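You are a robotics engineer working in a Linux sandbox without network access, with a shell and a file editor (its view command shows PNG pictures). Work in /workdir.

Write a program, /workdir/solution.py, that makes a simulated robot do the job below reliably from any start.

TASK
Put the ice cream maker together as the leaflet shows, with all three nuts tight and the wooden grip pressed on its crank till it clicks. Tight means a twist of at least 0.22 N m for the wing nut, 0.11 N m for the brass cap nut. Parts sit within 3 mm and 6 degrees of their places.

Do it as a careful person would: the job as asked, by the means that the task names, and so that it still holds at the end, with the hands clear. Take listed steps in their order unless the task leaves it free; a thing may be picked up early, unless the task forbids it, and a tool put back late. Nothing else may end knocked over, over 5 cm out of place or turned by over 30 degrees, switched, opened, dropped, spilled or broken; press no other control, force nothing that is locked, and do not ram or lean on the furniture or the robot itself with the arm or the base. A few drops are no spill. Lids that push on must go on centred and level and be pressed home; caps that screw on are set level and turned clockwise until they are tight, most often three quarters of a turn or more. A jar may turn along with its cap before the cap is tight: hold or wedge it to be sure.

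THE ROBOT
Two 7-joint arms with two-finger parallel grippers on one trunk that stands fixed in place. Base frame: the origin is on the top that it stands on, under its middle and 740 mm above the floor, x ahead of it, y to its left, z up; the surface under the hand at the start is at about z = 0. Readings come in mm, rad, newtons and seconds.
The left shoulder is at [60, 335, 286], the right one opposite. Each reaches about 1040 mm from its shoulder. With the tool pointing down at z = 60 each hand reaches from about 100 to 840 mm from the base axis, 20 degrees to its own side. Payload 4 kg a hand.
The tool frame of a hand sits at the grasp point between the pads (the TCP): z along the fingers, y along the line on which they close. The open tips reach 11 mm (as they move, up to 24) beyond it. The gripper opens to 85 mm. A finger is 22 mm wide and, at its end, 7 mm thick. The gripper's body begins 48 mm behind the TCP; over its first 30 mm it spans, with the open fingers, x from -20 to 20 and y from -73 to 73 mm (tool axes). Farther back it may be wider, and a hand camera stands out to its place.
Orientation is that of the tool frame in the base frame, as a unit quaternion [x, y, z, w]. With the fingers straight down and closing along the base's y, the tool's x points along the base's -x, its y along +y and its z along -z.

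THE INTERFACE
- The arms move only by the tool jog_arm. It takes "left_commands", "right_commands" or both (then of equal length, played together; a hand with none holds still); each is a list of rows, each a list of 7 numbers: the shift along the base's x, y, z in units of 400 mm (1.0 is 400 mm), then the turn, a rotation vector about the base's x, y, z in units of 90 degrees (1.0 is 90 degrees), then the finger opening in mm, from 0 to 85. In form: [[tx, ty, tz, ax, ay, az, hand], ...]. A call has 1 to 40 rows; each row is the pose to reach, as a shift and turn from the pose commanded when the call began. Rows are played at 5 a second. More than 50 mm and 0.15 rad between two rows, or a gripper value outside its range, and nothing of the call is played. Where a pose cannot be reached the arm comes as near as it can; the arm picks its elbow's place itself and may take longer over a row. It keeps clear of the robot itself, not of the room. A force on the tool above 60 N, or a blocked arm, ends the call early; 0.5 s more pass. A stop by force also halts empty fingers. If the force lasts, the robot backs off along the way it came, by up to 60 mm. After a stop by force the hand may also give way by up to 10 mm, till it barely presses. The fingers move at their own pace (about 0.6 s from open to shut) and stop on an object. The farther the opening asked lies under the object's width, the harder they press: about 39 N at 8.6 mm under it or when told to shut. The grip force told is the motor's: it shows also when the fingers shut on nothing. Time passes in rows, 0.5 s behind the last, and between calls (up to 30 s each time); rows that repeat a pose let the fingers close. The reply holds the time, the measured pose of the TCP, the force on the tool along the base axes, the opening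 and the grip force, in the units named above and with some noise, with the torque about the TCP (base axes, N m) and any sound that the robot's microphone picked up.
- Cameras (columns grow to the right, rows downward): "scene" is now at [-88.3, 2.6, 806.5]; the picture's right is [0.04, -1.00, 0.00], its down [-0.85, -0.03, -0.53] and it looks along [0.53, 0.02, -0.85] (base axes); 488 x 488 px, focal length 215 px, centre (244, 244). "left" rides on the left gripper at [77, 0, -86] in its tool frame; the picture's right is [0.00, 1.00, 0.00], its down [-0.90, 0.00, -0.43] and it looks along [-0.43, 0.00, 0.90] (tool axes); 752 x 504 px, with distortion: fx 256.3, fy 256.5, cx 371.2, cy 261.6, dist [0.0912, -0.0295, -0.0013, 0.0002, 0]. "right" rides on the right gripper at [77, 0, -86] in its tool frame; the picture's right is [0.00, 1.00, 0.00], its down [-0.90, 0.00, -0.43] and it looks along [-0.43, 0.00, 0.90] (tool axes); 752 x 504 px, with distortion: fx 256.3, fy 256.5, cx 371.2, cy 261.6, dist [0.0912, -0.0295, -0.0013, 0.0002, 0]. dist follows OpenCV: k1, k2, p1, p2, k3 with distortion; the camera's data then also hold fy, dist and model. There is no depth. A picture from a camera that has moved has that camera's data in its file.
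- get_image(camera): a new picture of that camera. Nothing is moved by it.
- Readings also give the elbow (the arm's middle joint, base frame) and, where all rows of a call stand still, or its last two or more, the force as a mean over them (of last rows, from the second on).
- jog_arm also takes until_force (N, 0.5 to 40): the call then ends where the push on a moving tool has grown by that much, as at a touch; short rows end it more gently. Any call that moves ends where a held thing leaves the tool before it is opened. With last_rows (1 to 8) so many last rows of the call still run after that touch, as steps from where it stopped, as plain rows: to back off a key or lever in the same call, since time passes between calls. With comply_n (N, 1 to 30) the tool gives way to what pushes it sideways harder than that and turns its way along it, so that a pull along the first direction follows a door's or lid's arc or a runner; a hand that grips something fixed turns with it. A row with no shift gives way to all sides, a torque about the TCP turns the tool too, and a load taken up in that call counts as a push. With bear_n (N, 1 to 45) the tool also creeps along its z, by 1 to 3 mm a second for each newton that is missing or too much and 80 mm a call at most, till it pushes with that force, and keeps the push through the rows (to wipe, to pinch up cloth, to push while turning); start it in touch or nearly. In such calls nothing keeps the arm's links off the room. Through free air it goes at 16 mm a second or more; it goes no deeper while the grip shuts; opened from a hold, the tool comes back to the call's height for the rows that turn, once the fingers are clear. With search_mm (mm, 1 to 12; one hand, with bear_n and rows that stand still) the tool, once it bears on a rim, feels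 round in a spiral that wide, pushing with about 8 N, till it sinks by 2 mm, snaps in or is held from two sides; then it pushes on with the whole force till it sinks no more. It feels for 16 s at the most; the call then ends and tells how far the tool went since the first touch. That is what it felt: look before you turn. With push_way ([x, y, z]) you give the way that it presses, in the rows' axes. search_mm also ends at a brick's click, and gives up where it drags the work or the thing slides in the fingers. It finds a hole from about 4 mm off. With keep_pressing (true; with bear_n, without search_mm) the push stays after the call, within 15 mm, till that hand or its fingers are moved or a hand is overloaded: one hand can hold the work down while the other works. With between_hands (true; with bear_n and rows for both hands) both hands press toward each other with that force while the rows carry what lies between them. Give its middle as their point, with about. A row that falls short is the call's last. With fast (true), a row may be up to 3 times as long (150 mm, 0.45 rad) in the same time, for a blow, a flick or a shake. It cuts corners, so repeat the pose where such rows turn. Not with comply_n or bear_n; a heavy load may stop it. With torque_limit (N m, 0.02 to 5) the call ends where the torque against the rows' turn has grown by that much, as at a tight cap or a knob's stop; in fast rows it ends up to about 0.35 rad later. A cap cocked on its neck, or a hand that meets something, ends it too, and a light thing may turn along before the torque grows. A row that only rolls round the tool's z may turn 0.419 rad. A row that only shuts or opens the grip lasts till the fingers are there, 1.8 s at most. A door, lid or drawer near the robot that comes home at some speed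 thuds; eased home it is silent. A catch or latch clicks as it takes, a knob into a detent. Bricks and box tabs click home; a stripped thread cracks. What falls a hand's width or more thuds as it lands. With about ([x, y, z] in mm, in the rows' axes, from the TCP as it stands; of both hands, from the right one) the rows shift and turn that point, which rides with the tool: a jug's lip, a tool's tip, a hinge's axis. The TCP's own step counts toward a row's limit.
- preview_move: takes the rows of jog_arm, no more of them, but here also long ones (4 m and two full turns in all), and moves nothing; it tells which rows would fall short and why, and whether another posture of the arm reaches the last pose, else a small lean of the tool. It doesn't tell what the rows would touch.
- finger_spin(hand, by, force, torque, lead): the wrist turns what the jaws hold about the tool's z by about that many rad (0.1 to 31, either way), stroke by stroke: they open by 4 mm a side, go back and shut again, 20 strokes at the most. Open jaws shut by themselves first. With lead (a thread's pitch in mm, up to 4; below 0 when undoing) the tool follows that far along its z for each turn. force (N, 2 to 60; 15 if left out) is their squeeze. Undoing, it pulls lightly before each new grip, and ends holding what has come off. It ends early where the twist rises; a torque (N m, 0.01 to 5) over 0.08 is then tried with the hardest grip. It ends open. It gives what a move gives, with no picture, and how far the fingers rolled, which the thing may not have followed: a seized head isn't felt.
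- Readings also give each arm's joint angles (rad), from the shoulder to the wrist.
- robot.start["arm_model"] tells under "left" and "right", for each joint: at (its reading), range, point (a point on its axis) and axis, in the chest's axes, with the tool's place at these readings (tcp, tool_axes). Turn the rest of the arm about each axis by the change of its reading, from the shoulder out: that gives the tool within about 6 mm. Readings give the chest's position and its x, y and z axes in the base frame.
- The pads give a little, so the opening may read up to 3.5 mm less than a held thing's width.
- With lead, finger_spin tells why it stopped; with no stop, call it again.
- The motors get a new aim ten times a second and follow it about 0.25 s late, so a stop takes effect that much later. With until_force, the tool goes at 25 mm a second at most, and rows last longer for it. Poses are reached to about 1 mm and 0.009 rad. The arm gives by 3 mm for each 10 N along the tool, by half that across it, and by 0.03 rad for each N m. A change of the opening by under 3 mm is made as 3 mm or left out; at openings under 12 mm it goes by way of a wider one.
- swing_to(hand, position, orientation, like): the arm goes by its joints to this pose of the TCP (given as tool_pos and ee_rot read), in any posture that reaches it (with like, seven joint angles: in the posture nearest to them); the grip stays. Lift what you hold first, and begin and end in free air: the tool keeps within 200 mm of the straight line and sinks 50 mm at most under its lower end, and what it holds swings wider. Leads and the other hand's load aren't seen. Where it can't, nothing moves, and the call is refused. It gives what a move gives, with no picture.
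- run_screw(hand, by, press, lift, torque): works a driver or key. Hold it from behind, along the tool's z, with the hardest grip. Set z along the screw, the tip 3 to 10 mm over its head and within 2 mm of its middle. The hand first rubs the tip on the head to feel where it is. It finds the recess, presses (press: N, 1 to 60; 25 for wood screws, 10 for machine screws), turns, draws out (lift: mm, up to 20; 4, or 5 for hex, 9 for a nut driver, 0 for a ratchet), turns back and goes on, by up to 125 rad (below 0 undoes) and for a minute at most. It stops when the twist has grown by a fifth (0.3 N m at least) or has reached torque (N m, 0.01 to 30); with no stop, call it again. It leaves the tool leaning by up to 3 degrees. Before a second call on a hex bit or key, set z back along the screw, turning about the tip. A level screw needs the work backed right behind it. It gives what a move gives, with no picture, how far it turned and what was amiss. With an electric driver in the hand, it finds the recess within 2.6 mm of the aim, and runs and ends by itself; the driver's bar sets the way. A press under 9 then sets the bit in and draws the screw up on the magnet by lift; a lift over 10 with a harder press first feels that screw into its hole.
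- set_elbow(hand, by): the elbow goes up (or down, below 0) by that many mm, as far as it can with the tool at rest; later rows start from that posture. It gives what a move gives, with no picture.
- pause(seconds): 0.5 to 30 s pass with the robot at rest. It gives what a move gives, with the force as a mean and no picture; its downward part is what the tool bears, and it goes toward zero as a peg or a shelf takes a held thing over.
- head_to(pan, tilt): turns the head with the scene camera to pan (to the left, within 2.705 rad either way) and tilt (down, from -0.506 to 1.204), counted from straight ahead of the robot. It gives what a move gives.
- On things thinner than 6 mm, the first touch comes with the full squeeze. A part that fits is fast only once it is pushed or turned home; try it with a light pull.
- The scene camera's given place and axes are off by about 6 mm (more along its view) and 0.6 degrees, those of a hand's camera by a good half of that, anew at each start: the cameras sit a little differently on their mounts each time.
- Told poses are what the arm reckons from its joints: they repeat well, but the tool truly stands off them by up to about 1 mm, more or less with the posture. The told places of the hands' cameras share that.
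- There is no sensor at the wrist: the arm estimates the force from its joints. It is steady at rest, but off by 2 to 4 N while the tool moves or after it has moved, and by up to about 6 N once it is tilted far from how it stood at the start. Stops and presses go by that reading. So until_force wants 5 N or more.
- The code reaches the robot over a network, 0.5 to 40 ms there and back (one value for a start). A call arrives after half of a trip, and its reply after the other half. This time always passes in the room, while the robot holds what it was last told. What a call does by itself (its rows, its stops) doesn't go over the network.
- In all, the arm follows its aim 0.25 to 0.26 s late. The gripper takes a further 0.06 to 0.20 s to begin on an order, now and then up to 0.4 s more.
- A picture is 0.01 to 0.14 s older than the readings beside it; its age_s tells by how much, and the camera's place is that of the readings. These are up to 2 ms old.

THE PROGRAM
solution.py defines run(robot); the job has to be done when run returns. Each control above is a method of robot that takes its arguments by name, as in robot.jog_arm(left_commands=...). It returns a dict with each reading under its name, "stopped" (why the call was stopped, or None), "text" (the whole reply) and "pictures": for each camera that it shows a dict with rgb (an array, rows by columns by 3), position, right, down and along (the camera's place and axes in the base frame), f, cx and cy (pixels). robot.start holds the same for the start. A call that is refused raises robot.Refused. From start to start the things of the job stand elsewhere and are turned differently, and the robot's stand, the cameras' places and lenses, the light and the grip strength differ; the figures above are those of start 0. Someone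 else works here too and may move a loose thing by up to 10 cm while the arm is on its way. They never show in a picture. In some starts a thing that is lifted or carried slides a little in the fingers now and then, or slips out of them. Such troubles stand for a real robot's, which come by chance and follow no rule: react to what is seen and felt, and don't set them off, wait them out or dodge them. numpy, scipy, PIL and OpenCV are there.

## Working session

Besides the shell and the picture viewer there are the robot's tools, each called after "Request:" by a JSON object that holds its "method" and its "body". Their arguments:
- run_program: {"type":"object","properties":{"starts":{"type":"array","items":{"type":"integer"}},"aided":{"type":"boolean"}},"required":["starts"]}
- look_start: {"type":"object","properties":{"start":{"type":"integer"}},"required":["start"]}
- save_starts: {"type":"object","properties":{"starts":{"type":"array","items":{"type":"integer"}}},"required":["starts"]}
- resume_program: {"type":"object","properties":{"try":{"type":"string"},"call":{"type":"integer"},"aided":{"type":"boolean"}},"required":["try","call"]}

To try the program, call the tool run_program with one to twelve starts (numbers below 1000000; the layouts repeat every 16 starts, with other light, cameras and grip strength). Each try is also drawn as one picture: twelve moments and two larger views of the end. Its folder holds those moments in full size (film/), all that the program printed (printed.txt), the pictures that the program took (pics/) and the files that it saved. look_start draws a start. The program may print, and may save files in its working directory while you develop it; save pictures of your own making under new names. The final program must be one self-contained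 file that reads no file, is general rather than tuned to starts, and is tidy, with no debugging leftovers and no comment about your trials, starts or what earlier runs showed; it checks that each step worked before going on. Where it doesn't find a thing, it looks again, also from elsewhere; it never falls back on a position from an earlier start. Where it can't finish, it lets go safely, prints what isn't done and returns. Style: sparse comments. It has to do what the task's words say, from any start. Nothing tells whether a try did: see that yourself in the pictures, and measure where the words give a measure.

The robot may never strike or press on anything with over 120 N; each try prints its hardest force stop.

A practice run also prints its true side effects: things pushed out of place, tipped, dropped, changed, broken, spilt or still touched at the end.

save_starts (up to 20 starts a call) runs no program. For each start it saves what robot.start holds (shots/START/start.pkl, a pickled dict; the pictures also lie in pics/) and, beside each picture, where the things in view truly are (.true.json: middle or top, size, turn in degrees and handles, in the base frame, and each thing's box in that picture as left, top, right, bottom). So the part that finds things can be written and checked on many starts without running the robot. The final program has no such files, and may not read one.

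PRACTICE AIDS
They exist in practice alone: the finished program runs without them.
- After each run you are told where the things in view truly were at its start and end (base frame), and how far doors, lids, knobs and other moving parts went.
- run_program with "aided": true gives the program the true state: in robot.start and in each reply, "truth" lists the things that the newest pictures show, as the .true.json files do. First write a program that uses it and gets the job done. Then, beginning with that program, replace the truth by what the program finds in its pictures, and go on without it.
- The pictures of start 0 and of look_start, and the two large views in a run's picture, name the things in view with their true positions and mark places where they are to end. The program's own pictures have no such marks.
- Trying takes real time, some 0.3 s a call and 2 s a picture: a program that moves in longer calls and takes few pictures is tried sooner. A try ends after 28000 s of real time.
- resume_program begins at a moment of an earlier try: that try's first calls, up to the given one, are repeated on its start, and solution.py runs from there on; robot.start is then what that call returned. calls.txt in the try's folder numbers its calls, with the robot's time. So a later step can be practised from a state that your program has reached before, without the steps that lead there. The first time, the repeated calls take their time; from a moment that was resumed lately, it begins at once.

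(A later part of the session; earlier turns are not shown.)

```bash
cd /workdir; cat src/g_hand.py src/h_cell.py
```

```text
# ---------------------------------------------------------------- moving a hand

def back(T, distance):
    return shifted(T, -distance * T[:3, 2])


def up(T, height):
    return shifted(T, height * EZ)


def along_line(A, B, step, turn_step=0.14):
    """Poses from just after A up to B."""
    shift, rotvec = B[:3, 3] - A[:3, 3], rotvec_of(B @ inverse(A))
    n = int(max(norm(shift) / step, norm(rotvec) / turn_step)) + 1
    return [moved_by(A, np.r_[shift, rotvec] * k / n) for k in range(1, n + 1)]


def carried(balls, tools):
    """The balls at each of these poses, as places and radii."""
    tools = np.reshape(tools, (-1, 4, 4))
    X = balls[:, :3] @ tools[:, :3, :3].transpose(0, 2, 1) + tools[:, None, :3, 3]
    return X, np.tile(balls[:, 3], (len(tools), 1))


class Hand:
    """One arm with its gripper and camera."""

    def __init__(self, cell, side):
        self.cell, self.side = cell, side
        start = cell.reply
        self.arm = Arm(start["arm_model"][side], start["chest position"])
        self.told_mount = inverse(self.tool) @ told_camera(start["pictures"][side])
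        self.mount, self.tint = self.told_mount, USUAL_TINT
        self.opening = self.release_opening = 85.0
        self.held, self.hold, self.pinch = None, None, None
        self.outward = 1 if side == "left" else -1
        self.home = self.arm.postures(tool_down([300, 470 * self.outward, 420], 0.5 * self.outward))[0][0]

    def reading(self, name):
        return np.array(self.cell.reply[f"{self.side}_{name}"], float)

    @property
    def tool(self):
        return pose(self.reading("tool_pos"), Rotation.from_quat(self.reading("ee_rot")).as_matrix())

    @property
    def q(self):
        return self.reading("joint angles")

    @property
    def roll_room(self):
        """How far the wrist can still turn clockwise."""
        return self.arm.high[6] - self.q[6] * self.arm.sign[6]

    @property
    def width(self):
        return float(self.reading("width"))

    @property
    def part(self):
        return self.tool @ self.hold

    @property
    def other(self):
        return self.cell.hands[self.side == "left"]

    def view_of(self, picture):
        tool = told_camera(picture) @ inverse(self.told_mount)
        robot = [(STAND, np.eye(4)), self.other.as_obstacle(), (Shape(self.as_obstacle()[0].solids[:2]), np.eye(4))]
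        return View(picture, tool @ self.mount, tool, self.width, robot, self.tint)

    def calibrate(self, views):
        """Finds the camera's true place and hue from views with open fingers, and corrects these."""
        self.mount = finger_mount(views)
        self.tint = table_tint(views)
        return [View(v.picture, v.tool @ self.mount, v.tool, 85, v.robot, self.tint) for v in views]

    def view_from(self, T):
        """What the camera would cover with the tool at this pose."""
        return View(self.cell.robot.start["pictures"][self.side], T @ self.mount, T, self.width)

    def look(self):
        self.rows([(0 * EZ, 0 * EZ, self.opening)])
        return self.view_of(self.cell.robot.get_image(camera=self.side)["pictures"][self.side])

    # what is in the way

    def as_obstacle(self):
        tool, points = self.tool, self.arm.links(self.q[None])[0]
        rods = [rod(a, b, 47) for a, b in zip(np.r_[[self.arm.shoulder], points[1:3]], points[1:])]
        hand = [apply(tool, s) for s in gripper_shape(round(self.width)).solids + WRIST]
        return Shape(rods + hand), np.eye(4)

    def links_clear(self, q, obstacles):
        points = self.arm.links(np.reshape(q, (-1, 7)))
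        X = points[:, :-1] + np.linspace(0, 1, 7)[:, None, None, None] * np.diff(points, axis=1)
        return is_clear(X, np.full(X.shape[:-1], 60.0), obstacles)

    def own_balls(self):
        balls = hand_balls(2 * round(min(self.width, 84) / 2))
        return balls if self.held is None else np.r_[balls, self.held.kind.balls_at(self.hold)]

    def swing_clear(self, start, goal, obstacles, margin):
        levers = np.array([700, 700, 500, 500, 300, 300, 150])
        q = np.linspace(start, goal, int(norm((goal - start) * levers) / 30) + 2)
        X, radius = carried(self.own_balls(), self.arm.forward(q)[0])
        return self.links_clear(q, obstacles) and is_clear(X, radius + margin, obstacles)

    def line_clear(self, A, B, obstacles, margin=0.0):
        """The margin is taken up over the first stretch of the way."""
        way = along_line(A, B, 10)
        X, radius = carried(self.own_balls(), way)
        return is_clear(X, radius + np.minimum(np.arange(len(way)) * 2.5, margin)[:, None], obstacles)

    def exits(self, q, obstacles, margin):
        """Postures in free air to which a straight move leads from q, the nearest first."""
        tool = self.arm.tool_at(q)
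        for height in (0, 50, 110, 180, 270):
            for aside in (0 * EZ, *ring(0.4 * height, 0, 8), *ring(height, 0, 8)) if height else (0 * EZ,):
                end = self.arm.towards(q, shifted(tool, height * EZ + aside), 60.0) if height else q
                if self.swing_clear(end, end, obstacles, margin):
                    if self.line_clear(tool, self.arm.tool_at(end), obstacles, margin / 2 - 10):
                        yield end
                        break

    def route(self, start, goal):
        """Postures to swing through, from one straight out of the start to one straight before the goal."""
        obstacles = [*self.cell.obstacles(), self.other.as_obstacle()]
        for margin in (40, 20):
            ends = self.exits(start, obstacles, margin), self.exits(goal, obstacles, margin)
            first, last = [], []
            for _ in range(5):
                for found, more in zip((first, last), ends):
                    found.extend(itertools.islice(more, 1))
                if first and last and self.swing_clear(first[-1], last[-1], obstacles, margin):
                    return first[-1], last[-1]
            for via in self.detours(first[-1], last[-1]) if first and last else ():
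                if self.swing_clear(via, via, obstacles, margin):
                    halves = [next((q for q in found if self.swing_clear(q, via, obstacles, margin)), None)
                              for found in (first, last)]
                    if all(q is not None for q in halves):
                        return halves[0], via, halves[1]
        raise Trouble(f"no free way for the {self.side} arm")

    def detours(self, start, goal):
        """Postures to pass through: the parked one, then ones ever farther from the direct way."""
        chance = np.random.default_rng(0)
        q = start + (goal - start) * chance.random((400, 7)) + chance.normal(0, 0.4, (400, 7))
        q = q[(self.arm.room(q).min(1) > 0.1) & (q[:, 3] > 0.3) & (self.arm.links(q)[:, 1:, 2].min(1) > 300)]
        return [self.home, *q[np.argsort(norm(q - start) + norm(q - goal))[:80]]]

    def posture_for(self, T, obstacles, onward=()):
        """A posture at the pose from which each run of poses in onward can be followed.

        Gives the postures at the pose and at the ends of the runs, or None.
        """
        options, cost = self.arm.postures(T)
        cost = cost + 0.1 * norm((options - self.q)[:, :6])
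        for q in options[np.argsort(cost)[:5]]:
            found = [q]
            for run in onward:
                found.append(q)
                for U in run:
                    found[-1] = None if found[-1] is None else self.arm.follow(found[-1], U)
                if found[-1] is None:
                    break
            else:
                if self.links_clear(found, obstacles):
                    return found
        return None

    # calls to the robot

    def note(self, reply):
        self.cell.reply = reply
        self.cell.sounds += str(reply.get("heard", ""))
        return reply["stopped"]

    def rows(self, steps, **options):
        """Plays steps of (shift, rotation vector, opening), counted from where the tool is."""
        rows = [[*map(float, np.r_[shift / 400, rotvec / (np.pi / 2), opening])] for shift, rotvec, opening in steps]
        self.opening = rows[-1][6]
        return self.note(self.cell.robot.jog_arm(**{f"{self.side}_commands": rows}, **options))

    def line(self, T, step=40.0, rest=1, **options):
        """Goes straight to the pose; gives the reason if the robot stopped early."""
        A = self.tool
        step = max(step, gap(A, T)[0] / 36)
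        steps = [(U[:3, 3] - A[:3, 3], rotvec_of(U @ inverse(A)), self.opening) for U in along_line(A, T, step)]
        return self.rows(steps + steps[-1:] * rest, **options)

    def move(self, T, step=40.0, within=3.0):
        """Goes straight to the pose and makes sure that it got there."""
        for _ in range(3):
            stopped = self.line(T, step)
            far, angle = gap(self.tool, T)
            if stopped or far + 100 * angle < within:
                break
        if stopped or far + 100 * angle > 5 + 2 * within:
            raise Trouble(f"the {self.side} hand did not get there ({stopped or 'out of reach'})")

    def jaws(self, opening):
        self.rows([(0 * EZ, 0 * EZ, np.clip(opening, 0, 85))] * 3)

    def roll(self, angle):
        """Turns clockwise about the tool's own axis."""
        count = int(abs(angle) / 0.35) + 1
        shares = np.r_[1:count + 1, count] / count
        self.rows([(0 * EZ, share * angle * self.tool[:3, 2], self.opening) for share in shares])

    def press(self, force):
        return self.rows([(0 * EZ, 0 * EZ, self.opening)] * 8, bear_n=force, push_way=[0, 0, -1])

    def spin(self, **options):
        """Screws clockwise; gives how far the fingers rolled and whether the twist stopped them."""
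        stopped = self.note(self.cell.robot.finger_spin(hand=self.side, **options))
        self.opening = self.width
        if stopped and "twist" not in stopped:
            raise Trouble(f"the {self.side} hand could not turn on ({stopped})")
        return abs(self.cell.reply["fingers rolled"]), bool(stopped)

    def swing(self, q, splits=4):
        """Goes by the joints, in legs short enough to keep close to a straight line."""
        tools = self.arm.forward(np.linspace(self.q, q, 9))[0]
        places = tools[:, :3, 3]
        straight = (norm(places - np.linspace(places[0], places[-1], 9)).max() < 130
                    and places[:, 2].min() > places[[0, -1], 2].min() - 25)
        if straight:
            try:
                stopped = self.note(self.cell.robot.swing_to(
                    hand=self.side, position=places[-1].tolist(), like=q.tolist(),
                    orientation=Rotation.from_matrix(tools[-1, :3, :3]).as_quat().tolist()))
            except self.cell.robot.Refused:
                stopped = "nothing moved"
            if not stopped:
                return
            if "nothing moved" not in stopped:
                raise Trouble(f"the {self.side} arm did not get there ({stopped})")
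        if splits == 0:
            return self.move(tools[-1], within=12)
        self.swing((self.q + q) / 2, splits - 1)
        self.swing(q, splits - 1)

    def travel(self, q):
        """Goes to the posture: straight out into free air, by the joints, and straight in."""
        obstacles, goal = [*self.cell.obstacles(), self.other.as_obstacle()], self.arm.tool_at(q)
        if norm(q - self.q) < 0.6 and self.line_clear(self.tool, goal, obstacles, 10):
            return self.move(goal, within=6)
        path = self.route(self.q, q)
        if norm(path[0] - self.q) > 0.01:
            self.move(self.arm.tool_at(path[0]), within=12)
        for posture in path[1:]:
            self.swing(posture)
        if norm(path[-1] - q) > 0.01:
            self.move(goal, within=6)

    def reach(self, T):
        """Travels to the pose if a posture reaches it."""
        obstacles = [*self.cell.obstacles(), self.other.as_obstacle()]
        found = self.posture_for(T, obstacles)
        if found is None or not is_clear(*carried(self.own_balls(), T), obstacles):
            return False
        self.travel(found[0])
        return True

    def park(self):
        if np.abs(self.q - self.home).max() > 0.2:
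            self.travel(self.home)


def is_clear(X, radius, obstacles, margin=0.0):
    """Whether the balls keep off the table and off the obstacles, each a shape with its pose."""
    X, radius = X.reshape(-1, 3), radius.ravel()
    if len(X) == 0 or np.any(X[:, 2] < radius):
        return len(X) == 0
    low, high = X.min(0) - radius.max() - margin, X.max(0) + radius.max() + margin
    for shape, T in obstacles:
        corners = apply(T, shape.points)
        if np.all((corners.min(0) < high) & (corners.max(0) > low)):
            if shape.meets(apply(inverse(T), X), radius + margin):
                return False
    return True


# ---------------------------------------------------------------- keeping track of things

SURVEY = {"right": [(400, -200, 0.3, -10), (610, -220, 0.6, -3)],
          "left": [(560, 80, 0.7, -10), (330, 150, 0.7, -10), (220, 120, 3.0, -10)]}
UNSEEN = Shape([box(-200, 1100, -900, 900, 0, 270)])
SEEN = 0.5


class Thing:
    """T is its pose while it lies about or sits in the machine, and None while it is held or lost."""

    def __init__(self, kind):
        self.kind, self.T, self.built_in = kind, None, False
        self.failed_grasps = []

    @property
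    def middle(self):
        return apply(self.T, self.kind.shape.middle)


class Cell:
    """The robot and what it knows of the table."""

    def __init__(self, robot):
        self.robot, self.reply, self.sounds = robot, robot.start, ""
        self.hands = [Hand(self, side) for side in HANDS]
        self.table, self.calibrated = None, False
        self.things = [Thing(kind) for kind in (
            pail_kind, leaflet_kind, can_kind, lid_kind, frame_kind, *board_kinds, crank_kind, dasher_kind,
            cap_kind, grip_kind, wing_kind, wing_kind)]
        (self.pail, self.leaflet, self.can, self.lid, self.frame, *self.boards, self.crank, self.dasher,
         self.cap, self.grip) = self.things[:-2]
        self.wing_nuts = self.things[-2:]

    def about(self, *without):
        return [t for t in self.things if t.T is not None and t not in without]

    def obstacles(self, *without):
        found = [(t.kind.bulk, t.T) for t in self.about(*without)] + [(STAND, np.eye(4))]
        return found + [(UNSEEN, np.eye(4))] * (self.pail.T is None or self.leaflet.T is None)

    def occluders(self, *without):
        found = [(t.kind.bulk, t.T) for t in self.about(*without, *self.boards)]
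        return found + [(h.held.kind.shape, h.part) for h in self.hands if h.held not in (None, *without)]

    def shift(self, thing, T):
        """Notes a new pose; what is built in goes along with the pail."""
        if thing.T is not None:
            T = thing.kind.twin(T, thing.T)
            for part in self.about() if thing is self.pail else ():
                if part.built_in:
                    part.T = T @ inverse(thing.T) @ part.T
        thing.T = T

    def seek(self, thing, views, around=None):
        """Searches the views for the thing, all over the table or near a place."""
        kind = thing.kind
        step = 8 if kind.radius > 150 else 4 if around is None or kind.radius > 45 else 2.5
        low, high = (-60, -800), (980, 620)
        if around is not None:
            low, high = around[:2] - 130 - kind.radius, around[:2] + 130 + kind.radius
        inside = [t for t in self.things if t.built_in and thing is self.pail]
        known = [(Shape(t.kind.shape.solids[1:]) if t in self.boards and thing not in self.boards else t.kind.shape, t.T)
                 for t in self.about(thing, *inside)]
        others = self.occluders(thing, *inside)
        score, T = search(kind, Scan(views, low, high, step, known, self.table), others)
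        if thing.T is not None:
            score, T = max((score, T), fitted(kind, thing.T, views, others), key=lambda fit: fit[0])
        if score < 0.45 and (score < 0.3 or support(kind.shape, T, views, others) < 0.65):
            return 0.0
        self.shift(thing, T)
        return score

    def seek_boards(self, views):
        """The boards differ only in their rests: the better match of the two is taken first."""
        found = []
        for board in self.boards:
            found.append((self.seek(board, views), board.T))
            board.T = None
        first = int(found[1][0] > found[0][0])
        self.boards[first].T = found[first][1]
        self.seek(self.boards[1 - first], views)

    def overview(self, turn_by):
        """Pictures of the whole table from both hands and from the head."""
        views = []
        for hand in self.hands[::-1]:
            hand.other.park()
            hand.jaws(85)
            own = []
            for x, y, yaw, lean in SURVEY[hand.side]:
                if any(hand.reach(tool_down([x, y, z], yaw + turn_by, lean * DEG)) for z in (335, 365)):
                    own.append(hand.look())
            hand.park()
            own.append(hand.look())
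            views += own if self.calibrated else hand.calibrate(own)
        self.calibrated = True
        self.reply = self.robot.head_to(pan=0.0, tilt=1.05)
        picture = self.robot.get_image(camera="scene")["pictures"]["scene"]
        robot = [(STAND, np.eye(4))] + [hand.as_obstacle() for hand in self.hands]
        scene = View(picture, told_camera(picture), robot=robot)
        scene.tint = table_tint([scene])
        return views, scene

    def survey(self, wanted):
        """Finds all that lies about, and looks again from elsewhere while a wanted thing is missing."""
        for turn_by in (0, 1.3, -1.3):
            views, scene = self.overview(turn_by)
            if self.table is None:
                self.table = find_table([*views, scene])
            for thing in self.things:
                if thing.T is not None and not thing.built_in and not self.follow(thing, views):
                    thing.T = None if thing is not self.pail else thing.T
                    self.seek(thing, views)
                elif thing in self.boards and all(board.T is None for board in self.boards):
                    self.seek_boards([*views, scene])
                elif thing.T is None:
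                    self.seek(thing, [*views, scene] if thing.kind.radius > 150 else views)
            missing = [t.kind.name for t in wanted if t.T is None]
            if not missing:
                return views
        raise Trouble(f"the {missing[0]} is not to be found")

    def follow(self, thing, views):
        """Corrects the thing's pose if the views show it about where it was."""
        kind = thing.kind
        others = self.occluders(thing)
        views = best_views(kind, thing.T, views, others)
        if not views:
            return False
        T = slide(kind.shape, thing.T, views, spread(8, 1.5), others)[1]
        score, T = max((fitted(kind, start, views, others) for start in (thing.T, T)), key=lambda fit: fit[0])
        if score > SEEN:
            self.shift(thing, T)
            return True
        return False

    def floors(self, X, inset=0.0):
        """The height of the table, board or rest under each point."""
        heights = np.zeros(len(X))
        for board in set(self.about()) & set(self.boards):
            local = apply(inverse(board.T), X)[:, :2]
            for low, high in board.kind.shape.bounds[1:]:
                over = np.all((local > low[:2] + inset) & (local < high[:2] - inset), 1)
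                heights = np.maximum(heights, over * high[2])
        return heights

    def settle(self, thing, views):
        """Refits the thing as it would rest on what is under it."""
        kind, T, others = thing.kind, thing.T, self.occluders(thing)
        rests = [(T[:3, :3] @ kind.likes(rest, T[2, :3]), 0.025 * rank)
                 for rank, some in enumerate(kind.rests) for rest in some]
        starts = [(turned(T, unit(np.cross(rest, EZ)) * between(rest, EZ), thing.middle), handicap)
                  for rest, handicap in rests if between(rest, EZ) < 600 * DEG / kind.radius]
        sight = thing.middle - views[-1].eye
        fits = [(0.0, T)]
        for (start, handicap), floor in itertools.product(
                [*starts, (T, 0.03)], np.unique(self.floors(apply(T, kind.skin)))):
            drop = floor - kind.lowest(start)
            if abs(drop) < 9:
                fit = pinpoint(kind, shifted(start, sight * drop / sight[2]), views, others)
                fit = up(fit, floor - kind.lowest(fit))
                X = apply(fit, kind.skin)
                sunk = np.max(self.floors(X, 4) - X[:, 2]) > 2.5
                fits.append((likeness(kind, fit, views, others) - handicap - 0.15 * sunk, fit))
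        self.shift(thing, max(fits, key=lambda fit: fit[0])[1])

    def notice(self, view, *without):
        """Catches up with loose things that are in plain view and no longer where they were."""
        for thing in self.about(*without, self.leaflet, *self.boards):
            if thing.built_in or norm(thing.middle - view.eye) > 400:
                continue
            others = self.occluders(thing)
            plain = view.shows(apply(thing.T, thing.kind.skin[::4]), others).mean() > 0.75
            if plain and likeness(thing.kind, thing.T, [view], others) < 0.2 and not self.follow(thing, [view]):
                self.seek(thing, [view], thing.middle)

    def viewpoints(self, thing, hands):
        """Poses from which a hand camera sees the thing, with their hands, the best first."""
        X = apply(thing.T, thing.kind.skin[::len(thing.kind.skin) // 30])
        distance = 140 + 1.3 * thing.kind.radius
        options = []
        for hand, yaw, lean, far in itertools.product(hands, np.arange(12) * 30 * DEG, (-10, 10, 30), (1, 1.5)):
            T = tool_down(0, yaw, lean * DEG)
            camera = T @ hand.mount
            T = shifted(T, thing.middle - apply(camera, far * distance * unit([0, -0.18, 1])))
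            cost = hand.arm.postures(T, np.array([-0.5, 0, 0.5]))[1]
            if len(cost):
                eye = apply(T, hand.mount[:3, 3])
                hidden = np.any([shape.hides(apply(inverse(U), X), apply(inverse(U), eye))
                                 for shape, U in [(STAND, np.eye(4)), *self.occluders(thing)]], 0).mean()
                options.append((cost[0] + 6 * hidden + 2 * far + gap(T, hand.tool)[0] / 600, hand, T))
        return [option[1:] for option in sorted(options, key=lambda option: option[0])]

    def look_at(self, thing, hands, views=()):
        """A close view of the thing from a direction that the given views do not have."""
        for hand, T in self.viewpoints(thing, hands):
            sight = thing.middle - apply(T, hand.mount[:3, 3])
            if all(between(sight, thing.middle - v.eye) > 25 * DEG for v in views):
                balls = hand_balls(84) + [0, 0, 0, 12]
                if is_clear(*carried(balls, T), self.obstacles()):
                    hand.other.park()
                    if hand.reach(T):
                        if hand.opening < 85:
                            hand.jaws(85)
                        return hand.look()
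        raise Trouble(f"no place from which to see the {thing.kind.name}")

    def study(self, thing, views):
        """Takes the thing's pose from the newest close views; gives those that still hold."""
        kind, newest = thing.kind, views[-1:]
        self.notice(newest[0], thing)
        for some in (views[-3:], newest):
            if (self.follow(thing, some) if kind.radius > 45 else self.seek(thing, some, thing.middle)):
                self.settle(thing, some)
                if support(kind.shape, thing.T, newest, self.occluders(thing)) > SEEN:
                    return some
        if not self.seek(thing, newest, thing.middle):
            return []
        self.settle(thing, newest)
        return newest

    def examine(self, thing, hands=None):
        """Looks closely from two sides; gives the views."""
        views = []
        for attempt in range(6):
            if thing.T is None:
                self.survey([thing])
            views = self.study(thing, [*views, self.look_at(thing, hands or self.hands, views)])
            if len(views) > 1:
                return views
            if not views and thing is not self.pail:
                thing.T = None
            elif not views:
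                self.survey([thing])
        raise Trouble(f"the {thing.kind.name} is not to be made out")
```

```bash
cd /workdir; cat src/i_plan.py src/j_carry.py
```

```text
# ---------------------------------------------------------------- choosing grasps

STAND_OFF = 65.0
BULGES = np.r_[np.concatenate(WRIST), box(-30, 30, -45, 45, -100, -58), box(-14, 14, -50, 50, -38, -22)]
BULGES = BULGES[ConvexHull(BULGES).vertices]


class Blocked(Trouble):
    """The fingers cannot get at a part."""


class Access(NamedTuple):
    """How a hand gets to a grasp: with open fingers from behind, with the thing from above."""
    cost: float
    tool: np.ndarray
    opening: float
    lift: np.ndarray
    behind: np.ndarray
    above: np.ndarray


class Plan(NamedTuple):
    """One carry: to the part's seat if goals is None, else to one of the goals on the table."""
    cost: float
    hand: Hand
    grasp: np.ndarray
    pinch: Pinch
    goals: object


def awkwardness(hand, kind, poses, grasps, widths):
    """A quick estimate of the cost of each grasp (columns) with the thing at each pose (rows)."""
    R = poses[:, :3, :3].transpose(0, 2, 1)
    places, pointing = grasps[:, :3, 3] @ R + poses[:, None, :3, 3], grasps[:, :3, 2] @ R
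    upward = np.einsum("pi,gij->pgj", poses[:, 2, :3], grasps[:, :3, :3])
    tips = (places[..., 2] + tip_reach(widths) * upward[..., 2] - 11 * np.abs(upward[..., 0])
            - (widths / 2 + 7.5) * np.abs(upward[..., 1]))
    possible = (upward[..., 2] < 0.05) & (np.abs(upward[..., 1]) < 0.6) & (tips > kind.lowest(poses)[:, None] + 0.85)
    upward, places, pointing = upward[possible], places[possible], pointing[possible]
    lowest = places[:, 2] + (upward @ BULGES.T).min(1)
    cost = np.full(possible.shape, np.inf)
    cost[possible] = np.where(lowest > 7, hand.arm.strain(places, pointing), np.inf) + (
        (np.arccos(np.clip(-upward[:, 2], -1, 1)) / 0.9) ** 2 + (upward[:, 1] / 0.3) ** 2
        + np.maximum(20 - lowest, 0) / 8)
    return cost


class Planner(Cell):
    """Chooses how to take a part and where to put it down on the way."""

    def access(self, hand, thing, T, grasp, width, rise=None):
        """The way to the grasp with the thing at T: lying about, or in its seat if rise is given."""
        kind, tool = thing.kind, T @ grasp
        obstacles = self.obstacles(thing)
        if not is_clear(*carried(hand_balls(round(width)), tool), obstacles):
            return None
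        way = [back(tool, share * STAND_OFF) for share in (0, 0.15, 0.4, 0.7, 1)]
        for play, cost in ((20, 0.0), (12, 0.7), (7, 3.0)):
            opening = round(width + play)
            balls = carried(hand_balls(opening), way)
            if is_clear(*balls, [*obstacles, (kind.bulk, T)]):
                break
        else:
            return None
        loose = self.obstacles(thing, *self.boards)
        cost += 0.8 * sum(not is_clear(*balls, loose, margin) for margin in (3, 8))
        lift = (rise or 50) * EZ
        if rise is None:
            load = np.r_[hand_balls(round(width)), kind.balls_at(inverse(grasp))]
            for aside in (0 * EZ, *ring(20, 0, 8), None):
                if aside is None:
                    cost += 5
                elif is_clear(*carried(load, [shifted(tool, k * (lift + aside)) for k in (0.3, 0.6, 1)]), loose):
                    lift = lift + aside
                    break
        found = hand.posture_for(tool, obstacles, ([way[-1]], [shifted(tool, lift)]))
        if found is None:
            return None
        return Access(cost + 0.5 * hand.arm.cost(np.array(found)).max(), tool, opening, lift, *found[1:])

    def free_spots(self, thing, count=5):
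        """Level places with room around them, as points on the table or on a board."""
        X = grid(np.arange(200.0, 720, 15), np.arange(-420.0, 520, 15), [0])
        X[:, 2] = self.floors(X)
        reach = min(thing.kind.radius, 60) + 12
        room = depth_within(self.table, X) - thing.kind.radius
        cost = np.where(room > 40, 2 * np.maximum(1 - room / 140, 0) ** 2, np.inf)
        cost += np.min([((norm(X - hand.arm.shoulder) - 580) / 200) ** 2 for hand in self.hands], 0)
        for aside in ring(0.7 * reach + 8, 0, 12):
            cost[self.floors(X + aside) != X[:, 2]] = np.inf
        for shape, T in self.obstacles(thing):
            skin = apply(T, np.concatenate(shape.skins))
            skin = skin[skin[:, 2] > (9.5 if shape.solids[0] is SLAB else 0)]
            room = cKDTree(skin[:, :2]).query(X[:, :2])[0] - reach
            cost += np.where(room > 10, 3 * np.maximum(1 - room / (50 + min(skin[:, 2].max(), 150)), 0) ** 2, np.inf)
        spots = []
        while len(spots) < count and np.isfinite(cost.min()):
            spots.append((X[cost.argmin()], cost.min()))
            cost[norm(X - spots[-1][0]) < 90] = np.inf
        return spots

    def stopovers(self, thing, T):
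        """Poses to put the thing down in, with their costs: upright ones, then ones lying about like T."""
        kind = thing.kind
        usual = kind.nearest([rest for rest in kind.rests[0] if rest[2] == kind.rests[0][0][2]], T[2, :3])
        spots = self.free_spots(thing)
        for way_up in [EZ] * (kind is not dasher_kind) + [usual] * bool(usual[2] < 0.9):
            found = [(shifted(kind.resting(way_up, yaw, spot[2]), spot * [1, 1, 0]), cost)
                     for spot, cost in spots for yaw in np.arange(24) * 15 * DEG]
            found = [(T, cost) for T, cost in found
                     if is_clear(*carried(kind.balls_at(np.eye(4), 10), up(T, 13)), self.obstacles(thing))]
            if found:
                yield np.array([T for T, _ in found]), np.array([cost for _, cost in found])

    def seats(self, thing):
        """The poses in the machine that are open to the part."""
        poses = self.pail.T @ SEATS[thing.kind].places
        for other in self.about(thing):
            if other.kind is thing.kind and other.built_in:
                poses = poses[norm(poses[:, :3, 3] - other.T[:3, 3]) > 50]
        return poses

    def plan(self, thing, regrasp_cost, aside=False):
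        """The first carry of the cheapest way from where the thing lies to its seat.

        With aside it is one that ends on the table.
        """
        seat, (grasps, pinches) = SEATS[thing.kind], thing.kind.grasps
        own, widths = np.array([(pinch.cost, pinch.width) for pinch in pinches]).T
        allowed = np.array([seat.allows(grasp, pinch) for grasp, pinch in zip(grasps, pinches)])

        def estimate(poses):
            return np.array([awkwardness(hand, thing.kind, poses, grasps, widths) for hand in self.hands])

        # By hand, goal and grasp: the cost from setting the thing down there on, and from taking it up there on.
        goals = self.seats(thing)
        onward, seats = estimate(goals) + np.where(allowed, 0, np.inf), len(goals)
        again = np.zeros_like(onward)
        for poses, costs in self.stopovers(thing, thing.T):
            there = estimate(poses)
            taken = there + own + onward.min(1, keepdims=True)
            rest = taken.min((0, 2)) + 0.5 * costs + regrasp_cost
            onward, again = np.hstack([onward, there + rest[:, None]]), np.hstack([again, taken])
            goals = np.r_[goals, poses]
        onward[:, :seats * aside] = np.inf

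        def ranked(costs, count):
            order = np.argsort(costs, None)[:count]
            return zip(*np.unravel_index(order[np.isfinite(costs.flat[order])], costs.shape))

        @functools.cache
        def retaking(j):
            """What taking it up again at this goal costs beyond the estimate."""
            for h, k in ranked(again[:, j], 8):
                way = self.access(self.hands[h], thing, goals[j], grasps[k], widths[k])
                if way:
                    return way.cost + again[h, j, k] - again[:, j].min()
            return np.inf

        first = estimate(thing.T[None])[:, 0] + own
        for hand, grasp in thing.failed_grasps:
            first[self.hands.index(hand)] += 1.2 * (np.sum(grasps[:, :3, :3] * grasp[:3, :3], (1, 2)) > 2.85)
        best = Plan(np.inf, None, None, None, None)
        for h, k in ranked(first + onward.min(1), 500):
            if first[h, k] + onward[h, :, k].min() + 0.6 > best.cost:
                break
            hand = self.hands[h]
            pick = self.access(hand, thing, thing.T, grasps[k], widths[k])
            order = [j for j, in ranked(onward[h, :, k], 40)] if pick else []
            for j in order:
                cost = first[h, k] + pick.cost + onward[h, j, k]
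                if cost + 0.3 > best.cost:
                    break
                put = self.access(hand, thing, goals[j], grasps[k], widths[k], seat.rise if j < seats else None)
                cost += np.inf if put is None else put.cost + (0 if j < seats else retaking(j))
                if cost < best.cost:
                    spots = None if j < seats else goals[[j, *[i for i in order if i >= seats]]]
                    best = Plan(cost, hand, grasps[k], pinches[k], spots)
        if best.hand is None:
            raise Blocked(f"no way to take hold of the {thing.kind.name}")
        return best


# ---------------------------------------------------------------- taking and carrying parts

def in_fingers(tool, hold, pinch, shift, swing):
    """A prior for a held thing, which can slide along the pads and swing about their line."""
    def prior(T):
        H = inverse(tool) @ T
        return np.r_[(apply(H, pinch.point) - apply(hold, pinch.point)) / [shift, 0.5, shift],
                     rotvec_of(H @ inverse(hold)) / [0.02, swing, 0.03]]
    return prior


class Carrier(Planner):
    """Takes parts, checks how they sit in the fingers, and puts them down."""

    def pick(self, thing, plan, views):
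        """Takes the thing and lifts it; tells whether it is in the fingers."""
        hand, grasp, pinch = plan.hand, plan.grasp, plan.pinch
        way = self.access(hand, thing, thing.T, grasp, pinch.width)
        hand.other.park()
        hand.travel(way.behind)
        for _ in range(3):
            hand.jaws(way.opening)
            views = self.study(thing, [*views, hand.look()])
            if not views:
                return False
            thing.T = pinpoint(thing.kind, thing.T, views[-1:], self.occluders(thing))
            way = self.access(hand, thing, thing.T, grasp, pinch.width)
            far, angle = gap(back(way.tool, STAND_OFF), hand.tool) if way else (np.inf, 0)
            if far > 30 or angle > 0.3:
                return False
            if far < 7 and way.opening == hand.opening:
                break
            hand.move(back(way.tool, STAND_OFF))
        hand.move(back(way.tool, 25), within=1.5)
        hand.release_opening = way.opening
        touched = hand.line(way.tool, step=3, rest=2, until_force=8)
        if not touched:
            hand.jaws(0)
        if touched or not pinch.width - 4.5 < max(hand.width, 0.1) < pinch.width + 3 or hand.width < 1:
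            self.let_go(hand)
            return False
        hold = inverse(hand.tool) @ thing.T
        across = hold[:3, :3] @ pinch.way
        hold = turned(hold, np.cross(across, EY * np.sign(across[1])), apply(hold, pinch.point))
        hand.held, hand.hold, hand.pinch = thing, shifted(hold, -apply(hold, pinch.point) * EY), pinch
        thing.T = None
        hand.line(shifted(hand.tool, way.lift), step=12)
        self.check_hold(hand)
        return True

    def let_go(self, hand):
        if hand.held is not None:
            hand.held.T, hand.held = hand.part, None
        hand.jaws(hand.release_opening)
        hand.line(back(hand.tool, STAND_OFF), step=15)

    def feel_hold(self, hand):
        if hand.width < max(1, hand.pinch.width - 8):
            name, hand.held = hand.held.kind.name, None
            raise Trouble(f"the {name} slipped out of the fingers")

    def check_hold(self, hand):
        """Measures how the part sits in the fingers; gives the picture."""
        view = hand.look()
        thing, pinch = hand.held, hand.pinch
        kind = thing.kind
        self.feel_hold(hand)
        T = view.tool @ hand.hold
        fit = refine(kind.shape, T, [view], in_fingers(view.tool, hand.hold, pinch, 0.7, 0.05))
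        best = (support(kind.shape, fit, [view]) + 0.06, fit)
        shifts = grid(np.arange(-8, 8.1), [0], np.arange(-8, 14.1)) @ view.tool[:3, :3].T
        swung = [slide(kind.shape, turned(T, angle * DEG * view.tool[:3, 1], apply(T, pinch.point)), [view], shifts)
                 for angle in range(-40, 41, 4)]
        for _, start in sorted(swung, key=lambda item: -item[0])[:3]:
            fit = refine(kind.shape, start, [view], in_fingers(view.tool, hand.hold, pinch, 4, 0.4))
            best = max(best, (support(kind.shape, fit, [view]), fit), key=lambda item: item[0])
        hand.hold = inverse(view.tool) @ kind.twin(best[1], T)
        return view

    def bring(self, hand, goals, rise=None):
        """Carries the held thing to above the handiest of the goals; gives that goal."""
        grasp = inverse(hand.hold)
        costs = awkwardness(hand, hand.held.kind, goals, grasp[None], np.array([hand.pinch.width]))[:, 0]
        costs = np.minimum(costs, 30) + (rise is None) * np.arange(len(goals)) ** 0.2
        best = (np.inf, None, None)
        for j in np.argsort(costs):
            if costs[j] >= best[0]:
                break
            way = self.access(hand, hand.held, goals[j], grasp, hand.pinch.width, rise)
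            if way and costs[j] + way.cost < best[0]:
                best = (costs[j] + way.cost, goals[j], way)
        if best[1] is None:
            raise Trouble(f"no way to bring the {hand.held.kind.name} there")
        hand.release_opening = best[2].opening
        hand.travel(best[2].above)
        return best[1]

    def set_down(self, hand, goals):
        def clearing(goal):
            """The goal, raised where the finger tips would stand out below the part."""
            X, radius = carried(hand_balls(round(hand.pinch.width)), goal @ inverse(hand.hold))
            return up(goal, np.clip(hand.held.kind.lowest(goal) + 0.05 - np.min(X[..., 2] - radius), 0, 5))

        goal = self.bring(hand, np.array([clearing(goal) for goal in goals]))
        self.check_hold(hand)
        tool = goal @ inverse(hand.hold)
        hand.move(up(tool, 12))
        hand.line(up(tool, -0.8), step=1.5, rest=2, until_force=6)
        self.let_go(hand)

    def fetch(self, thing, aside=False):
        """Gets the part into a hand, held so that it can go to its seat; with aside only to a free spot."""
        shifted_off = [thing]
        for attempt in range(8):
            views = self.examine(thing)
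            try:
                plan = self.plan(thing, 3 + 0.5 * attempt, aside)
            except Blocked:
                beside = [t for t in self.about(*shifted_off) if t.kind in SEATS and not t.built_in
                          and norm(t.middle - thing.middle) < t.kind.radius + thing.kind.radius + 70]
                if aside or not beside:
                    raise
                shifted_off.append(min(beside, key=lambda t: norm(t.middle - thing.middle)))
                self.fetch(shifted_off[-1], aside=True)
                continue
            thing.failed_grasps.append((plan.hand, plan.grasp))
            if self.pick(thing, plan, views):
                thing.failed_grasps.pop()
                if plan.goals is not None:
                    self.set_down(plan.hand, plan.goals)
                if plan.goals is None or aside:
                    return plan.hand
        raise Trouble(f"the {thing.kind.name} is not to be had")
```

```bash
cd /workdir; cat src/k_fit.py src/l_job.py
```

```text
# ---------------------------------------------------------------- working on the machine

# The room that a hand takes up while it turns the cap nut.
SWEEP = Shape([lathe((28, 214), (28, 240), sides=16), lathe((28, 235), (55, 255), (55, 320), sides=16),
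               lathe((103, 315), (103, 420), sides=16)])


LUG_MARKS = np.r_[grid([-124, -100, 100, 124], [-16, 16], [LUG_Z]), grid([-STUD_X, STUD_X], [-4, 4], [STUD_TOP])]
PAIL_MARKS = np.r_[LUG_MARKS, ring(100, RIM_Z, 16)]


def swings(most, step):
    return [upright(0, yaw * DEG) for yaw in range(-most, most + 1, step)]


# How far a built-in part can be turned from its noted pose.
PLAY = {dasher_kind: [pose(R=axes(aside + (SHAFT_TOP - FOOT_Z) * EZ, EX)) for aside in spread(16, 4)],
        frame_kind: swings(8, 1), wing_kind: swings(42, 6), crank_kind: swings(16, 2)}


def pin_top(view, point, radius, within):
    """The middle of a pin's bright round end, which lies near the point and at its height."""
    places, ways = point + spread(within, 0.25), ring(1, 0, 16)
    light = np.exp(view.tones[..., 2])
    inner, outer = (sample(light, view.project(places[:, None] + r * ways)).mean(1) for r in (radius - 0.6, radius + 0.6))
    return places[np.argmax(inner - 0.4 * outer)]


def round_about(step, twist=0.0):
    """Shifts and turns with which to try again, the smallest first."""
    shifts = np.r_[[0 * EZ], ring(step, 0, 6)[[0, 3, 1, 4, 2, 5]], ring(2 * step, 0, 10)]
    return np.c_[shifts, np.outer(np.resize([0, 1, -1, 2, -2], len(shifts)) * twist, EZ)]


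def centred(T, point):
    return pose([*point[:2], T[2, 3]], T)


class Fitter(Carrier):
    """Brings parts to the machine, feeds them in and checks on them."""

    def sight(self, hand, X):
        """Moves so that the camera looks down on these points of the machine past the held part."""
        A, obstacles = hand.tool, self.obstacles()
        camera = A @ hand.mount
        ahead, over = unit(camera[:3, 2] * [1, 1, 0]), (X.mean(0) - camera[:3, 3]) * [1, 1, 0]
        options = []
        for along, across, rise in grid([0, 35, -35, -75, -130, -200, -280], [0, -45, 45, -75, 75], [0, 50]):
            T = shifted(A, over + along * ahead + across * np.cross(EZ, ahead) + rise * EZ)
            view = hand.view_from(T)
            shown = view.shows(X, [(hand.held.kind.shape, T @ hand.hold)]) & view.inside(view.project(X), 25)
            options.append((gap(A, T)[0] / 1000 + between(view.eye - X.mean(0), EZ) - 3 * shown.mean(), T))
        for _, T in sorted(options, key=lambda option: option[0]):
            if hand.arm.follow(hand.q, T) is not None and hand.line_clear(A, T, obstacles):
                hand.move(T)
                break
        view = self.check_hold(hand)
        self.find_pail(view)
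        return view

    def find_pail(self, view):
        if not self.follow(self.pail, [view]) and not self.seek(self.pail, [view], self.pail.middle):
            raise Trouble("the pail is not where it was")
        self.settle(self.pail, [view])
        if self.frame.built_in and self.locate(self.frame, view):
            seen = self.frame.T
            self.shift(self.pail, upright(seen[:3, 3] * [1, 1, 0], heading(seen[:3, 0])))
            self.frame.T = seen

    def locate(self, thing, view):
        """Fits a built-in part, whose height is known, to the view; tells whether it shows there."""
        shape, others = thing.kind.shape, self.occluders(thing)
        starts = thing.T @ PLAY.get(thing.kind, [np.eye(4)])
        T = max((slide(shape, start, [view], spread(4, 0.6), others, 0.7) for start in starts), key=lambda fit: fit[0])[1]
        T = refine(shape, T, [view], near(T, np.array([1, 1, 0.1]), np.array([0.003, 0.003, 0.04])), others, (2, 1.5))
        if support(shape, T, [view], others) < SEEN:
            return False
        self.shift(thing, T)
        return True

    def present(self, thing, marks):
        """Brings the part over its seat and looks at the marks, which are counted from under the seat.

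        Gives the hand, the seat and the view.
        """
        hand, rise = self.fetch(thing), SEATS[thing.kind].rise
        for _ in range(3):
            before = self.pail.T
            goal = self.bring(hand, self.seats(thing), rise)
            view = self.sight(hand, apply(centred(before, goal[:3, 3]), marks))
            far, angle = gap(before, self.pail.T)
            if far + STUD_X * angle < 12:
                return hand, self.pail.T @ inverse(before) @ goal, view
        raise Trouble("the pail does not stay in its place")

    def feed(self, hand, goal, start, end, tries, step=1.5):
        """Lowers the held part from start to end above the goal, trying round about while it is stopped short."""
        over = up(goal, max(start, hand.part[2, 3] - goal[2, 3]))
        if gap(over, hand.part)[0] > 4:
            hand.move(over @ inverse(hand.hold), step=25)
        for count, offset in enumerate(tries):
            aim = moved_by(goal, offset)
            if count % 3 == 1:
                self.check_hold(hand)
            hand.move(up(aim, start) @ inverse(hand.hold), step=15, within=1)
            hand.line(up(aim, end - 3) @ inverse(hand.hold), step=step, rest=2, until_force=7)
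            self.feel_hold(hand)
            height = hand.part[2, 3] - goal[2, 3]
            if height < end + 2.5:
                return aim
            hand.line(up(hand.tool, start - height), step=8)
        raise Trouble(f"the {hand.held.kind.name} does not go in")

    def release(self, hand, goal):
        """Lets go of a part that is in its seat, and sees that it stays there."""
        thing, T = hand.held, hand.part
        self.let_go(hand)
        thing.T, thing.built_in = thing.kind.twin(centred(goal, T[:3, 3]), T), True
        self.confirm(thing, hand.look())

    def confirm(self, thing, view):
        views = [view]
        while not self.locate(thing, views[-1]):
            if len(views) == 3:
                thing.T, thing.built_in = None, False
                raise Trouble(f"the {thing.kind.name} is not in its place")
            views.append(self.look_at(thing, self.hands, views))
            self.find_pail(views[-1])

    def hover(self, thing, height, opening, hands):
        """Brings a hand over a built-in part; gives the hand and its pose with the TCP at that height on the part."""
        def above(yaw):
            return tool_down(apply(thing.T, height * EZ), heading(thing.T[:3, 0]) + yaw)

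        options = []
        for hand, yaw in itertools.product(hands, np.arange(0, 360, 180 if thing.kind.folds else 30) * DEG):
            cost = hand.arm.postures(above(yaw))[1]
            if len(cost) and is_clear(*carried(hand_balls(opening), above(yaw)), self.obstacles(thing)):
                options.append((cost[0] + np.dot(gap(above(yaw), hand.tool), [0.003, 0.2]), hand, yaw))
        for _, hand, yaw in sorted(options, key=lambda option: option[0]):
            hand.other.park()
            if hand.reach(up(above(yaw), STAND_OFF)):
                hand.jaws(opening)
                self.confirm(thing, hand.look())
                if gap(up(above(yaw), STAND_OFF), hand.tool)[0] > 12:
                    return self.hover(thing, height, opening, hands)
                return hand, above(yaw)
        raise Trouble(f"no way to get at the {thing.kind.name}")

    def straddle(self, nut, hands):
        """Lowers open fingers round a nut on its thread."""
        pinch = nut.kind.pinches[0]
        hand, tool = self.hover(nut, pinch.point[2] - pinch.depth + tip_reach(pinch.width), 46, hands)
        hand.move(up(tool, 28), within=1.5)
        if hand.line(tool, step=3, rest=2, until_force=8):
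            raise Trouble(f"the fingers do not get round the {nut.kind.name}")
        return hand

    def screw(self, hand, nut):
        """Turns the straddled nut until the twist has stopped it twice in a row."""
        thread, stops = THREADS[nut.kind], 0
        height = hand.tool[2, 3] - nut.T[2, 3]
        while stops < 2:
            if nut.T[2, 3] < thread.home - 3 * thread.pitch:
                nut.T = up(nut.T, thread.home - nut.T[2, 3])
                raise Trouble(f"the {nut.kind.name} turns without getting tight")
            # Round wings, the fingers go back wide open and by just half a turn.
            if nut.kind.folds and hand.roll_room < 2.4:
                hand.jaws(50)
                hand.roll(-np.pi)
            stroke = min(hand.roll_room - 0.9, np.pi) if nut.kind.folds else 4 * np.pi
            place = [*nut.T[:2, 3], max(nut.T[2, 3], thread.home) + height]
            hand.move(tool_down(place, heading(-hand.tool[:3, 0])), within=1.5)
            rolled, stopped = hand.spin(by=stroke, force=thread.squeeze, torque=thread.torque, lead=thread.pitch)
            nut.T = up(nut.T @ upright(0, -rolled), -thread.pitch * rolled / (2 * np.pi))
            stops = stops + 1 if stopped else 0
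        hand.jaws(50)
        hand.line(back(hand.tool, STAND_OFF), step=15)
        if nut.T[2, 3] > thread.home + 2 * thread.pitch:
            raise Trouble(f"the {nut.kind.name} is stuck above its seat")
        nut.T = up(nut.T, thread.home - nut.T[2, 3])

    def cage(self, aside, lean):
        """The tool's pose with the crank's pin between its fingers, which come from outside."""
        pin = apply(self.crank.T, [PIN_X, 0, PIN_TOP - 10])
        return back(tool_down(pin, heading(-self.crank.T[:3, 0]) + aside, lean), 15)

    def bracing(self):
        """How to hold the crank while the other hand is over the cap nut: hand, angles and posture."""
        obstacles = self.obstacles(self.crank)
        options = []
        for hand, angles in itertools.product(self.hands, grid(np.arange(-60, 61, 15) * DEG, np.array([55, 65, 75]) * DEG)):
            T = self.cage(*angles)
            strain = (hand.arm.strain(T[None, :3, 3], T[None, :3, 2])
                      + hand.other.arm.strain(self.cap.T[None, :3, 3], -EZ[None]))
            options.append((strain[0] + angles[0] ** 2 + 2 * hand.outward * T[1, 2], hand, angles, T))
        for cost, hand, angles, T in sorted(options, key=lambda option: option[0]):
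            balls = carried(hand_balls(30), [T, back(T, 40)])
            if np.isfinite(cost) and is_clear(*balls, [*obstacles, (SWEEP, self.pail.T)], 3):
                found = hand.posture_for(T, obstacles, ([back(T, STAND_OFF)],))
                if found:
                    return hand, angles, found[1]
        raise Trouble("no way to hold the crank")


# ---------------------------------------------------------------- the job

class Job(Fitter):
    """The leaflet's steps."""

    def take_stock(self):
        for hand in self.hands:
            hand.move(up(hand.tool, max(365 - hand.tool[2, 3], 0)), within=12)
        views = self.survey([thing for thing in self.things if thing not in self.boards]) + self.examine(self.pail)
        label = np.array([(30 * np.sin(a), 93 * np.cos(a / 3), z) for a, z in grid([-0.8, 0, 0.8], [65, 80, 95])])
        sides, plain = [self.pail.T, self.pail.T @ upright(0, np.pi)], []
        for T in sides:
            X = apply(T, label)
            shown = [sample(view.colour("pail"), view.project(X[view.shows(X, self.occluders(self.pail))]))
                     for view in views if unit(view.eye - X.mean(0)) @ T[:3, 1] > 0.15]
            plain.append(np.mean(np.concatenate([[0.5], *shown])))
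        self.pail.T = sides[np.argmin(plain)]

    def shaft_top(self, view, within):
        return pin_top(view, apply(self.pail.T, SHAFT_TOP * EZ), SHAFT_END, within)

    def put_can(self):
        hand, goal, _ = self.present(self.can, PAIL_MARKS)
        self.release(hand, self.feed(hand, goal, 20, 0, round_about(1.5)))

    def put_dasher(self):
        hand, goal, view = self.present(self.dasher, PAIL_MARKS)
        self.locate(self.can, view)
        goal = centred(goal, self.can.middle)
        self.feed(hand, goal, 145, 115, round_about(2.5), step=3)
        self.feed(hand, goal, 115, 20, round_about(1.5)[:1], step=5)
        self.release(hand, self.feed(hand, goal, 18, 0, round_about(1.5)))

    def put_lid(self):
        hand, goal, view = self.present(self.lid, np.r_[ring(15, SHAFT_TOP, 8), ring(55, RIM_Z, 12)])
        self.locate(self.can, view)
        self.feed(hand, centred(goal, self.shaft_top(view, 19)), 80, 48, round_about(1.5), step=2)
        goal = centred(goal, self.can.middle)
        self.feed(hand, goal, 14, 2, round_about(1.2))
        hand.press(18)
        if hand.part[2, 3] > LID_Z + 2:
            raise Trouble("the lid does not go home")
        self.release(hand, goal)
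        self.dasher.T = upright(centred(self.dasher.T, self.lid.middle)[:3, 3], heading(self.dasher.T[:3, 0]))

    def put_frame(self):
        hand, goal, view = self.present(self.frame, LUG_MARKS)
        self.locate(self.lid, view)
        self.feed(hand, centred(goal, self.lid.middle), 52, 41, round_about(1.5))
        self.release(hand, self.feed(hand, goal, 39, 0, round_about(0.8, 0.3 * DEG)))

    def put_nut(self, nut):
        top, radius = (STUD_TOP, STUD_END) if nut.kind is wing_kind else (SHAFT_TOP, SHAFT_END)
        hand, goal, view = self.present(nut, ring(20, top, 12))
        goal = centred(goal, pin_top(view, np.r_[goal[:2, 3], top], radius, 4))
        self.release(hand, self.feed(hand, goal, 11, 0, round_about(1.0), step=1))

    def fit_wing_nut(self, nut):
        if not nut.built_in:
            self.put_nut(nut)
        hand = self.straddle(nut, self.hands)
        self.screw(hand, nut)
        self.confirm(nut, hand.look())

    def put_crank(self):
        hand, goal, view = self.present(self.crank, ring(20, CRANK_Z, 12))
        goal = centred(goal, self.shaft_top(view, 4))
        self.feed(hand, self.feed(hand, goal, 28, 19, round_about(1.2)), 16, 0, round_about(0.6, 11 * DEG))
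        hand.move(turned(hand.tool, rotvec_of(goal @ inverse(hand.part)) * EZ, hand.part[:3, 3]), within=1)
        self.release(hand, goal)

    def fit_cap(self):
        if not self.cap.built_in:
            self.put_nut(self.cap)
        holder, angles, posture = self.bracing()
        hand = self.straddle(self.cap, [holder.other])
        holder.jaws(30)
        holder.travel(posture)
        self.locate(self.crank, holder.look())
        holder.move(back(self.cage(*angles), 30), within=1.5)
        if holder.line(self.cage(*angles), step=4, rest=2, until_force=8):
            raise Trouble("the fingers do not get round the crank's pin")
        holder.jaws(15)
        self.screw(hand, self.cap)
        # Tightening has left the crank at one end of its play on the square.
        holder.jaws(5)
        holder.move(turned(holder.tool, -SQUARE_PLAY * EZ, self.cap.middle), step=3, within=1.5)
        self.crank.T = self.crank.T @ upright(0, -SQUARE_PLAY)
        holder.jaws(30)
        holder.line(back(holder.tool, STAND_OFF), step=15)
        self.confirm(self.cap, hand.look())

    def put_grip(self):
        hand, goal, view = self.present(self.grip, ring(25, CRANK_Z + PIN_TOP, 12))
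        if not self.locate(self.crank, view):
            raise Trouble("the crank is not to be seen")
        goal = centred(goal, pin_top(view, apply(self.crank.T, [PIN_X, 0, PIN_TOP]), PIN_END, 3))
        self.release(hand, self.feed(hand, goal, 34, 1.5, round_about(1.2), step=1.2))

    def fit_grip(self):
        if not self.grip.built_in:
            self.sounds = ""
            self.put_grip()
        hand, tool = self.hover(self.grip, GRIP.points[:, 2].max() + tip_reach(0), 0, self.hands)
        hand.move(up(tool, 10), within=1.5)
        hand.line(up(tool, -4), step=1.5, until_force=6)
        for force in (20, 26, 33):
            hand.press(force)
            if "snap" in self.sounds or "click" in self.sounds:
                break
        else:
            raise Trouble("the grip has not clicked")
        hand.line(back(hand.tool, STAND_OFF), step=15)
        hand.jaws(60)
        self.confirm(self.grip, hand.look())

    def free(self, hand):
        """Gets the hand empty and out of whatever it was in."""
        if hand.held is not None:
            hand.line(up(hand.tool, 15), step=5)
            self.check_hold(hand)
            thing, T = hand.held, hand.part
            if norm((T[:3, 3] - self.pail.middle)[:2]) < 150:
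                hand.line(up(hand.tool, max(260 - thing.kind.lowest(T), 0)), step=8)
            spots = [poses[np.argsort(costs)] for poses, costs in self.stopovers(thing, T)]
            self.set_down(hand, np.concatenate(spots or [np.zeros((0, 4, 4))]))
        elif not hand.swing_clear(hand.q, hand.q, self.obstacles(), 20):
            hand.jaws(hand.width + 15)
            hand.line(back(hand.tool, 50), step=10)

    def tidy_up(self, last):
        """Frees the hands; at the last also parks them, and lowers a part that cannot be carried off."""
        for hand in self.hands:
            for attempt in range(3):
                try:
                    if last and attempt and hand.held is not None:
                        hand.line(up(hand.tool, -hand.held.kind.lowest(hand.part) - 2), step=3, until_force=7)
                        self.let_go(hand)
                    self.free(hand)
                    if last:
                        hand.park()
                    break
                except (Trouble, self.robot.Refused):
                    continue

    def steps(self):
        wing_nuts = [(f"tightening wing nut {k + 1}", functools.partial(self.fit_wing_nut, nut))
                     for k, nut in enumerate(self.wing_nuts)]
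        return [("finding the parts", self.take_stock), ("putting the can in", self.put_can),
                ("putting the dasher in", self.put_dasher), ("pressing the lid on", self.put_lid),
                ("putting the frame on", self.put_frame), *wing_nuts, ("putting the crank on", self.put_crank),
                ("tightening the cap nut", self.fit_cap), ("pressing the grip on", self.fit_grip)]

    def manage(self, name, step):
        """Tries a step a few times; tells whether it worked."""
        for attempt in range(4):
            try:
                if attempt and self.pail.T is not None:
                    self.find_pail(self.examine(self.pail)[-1])
                step()
                return True
            except (Trouble, self.robot.Refused) as trouble:
                print(f"Trouble in {name}: {trouble}")
                self.tidy_up(last=False)
        return False

    def assemble(self):
        steps = self.steps()
        while steps and self.manage(*steps[0]):
            steps.pop(0)
        self.tidy_up(last=True)
        print("Not done: " + ", ".join(name for name, _ in steps) if steps else "The ice cream maker is put together.")


def run(robot):
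    Job(robot).assemble()
```

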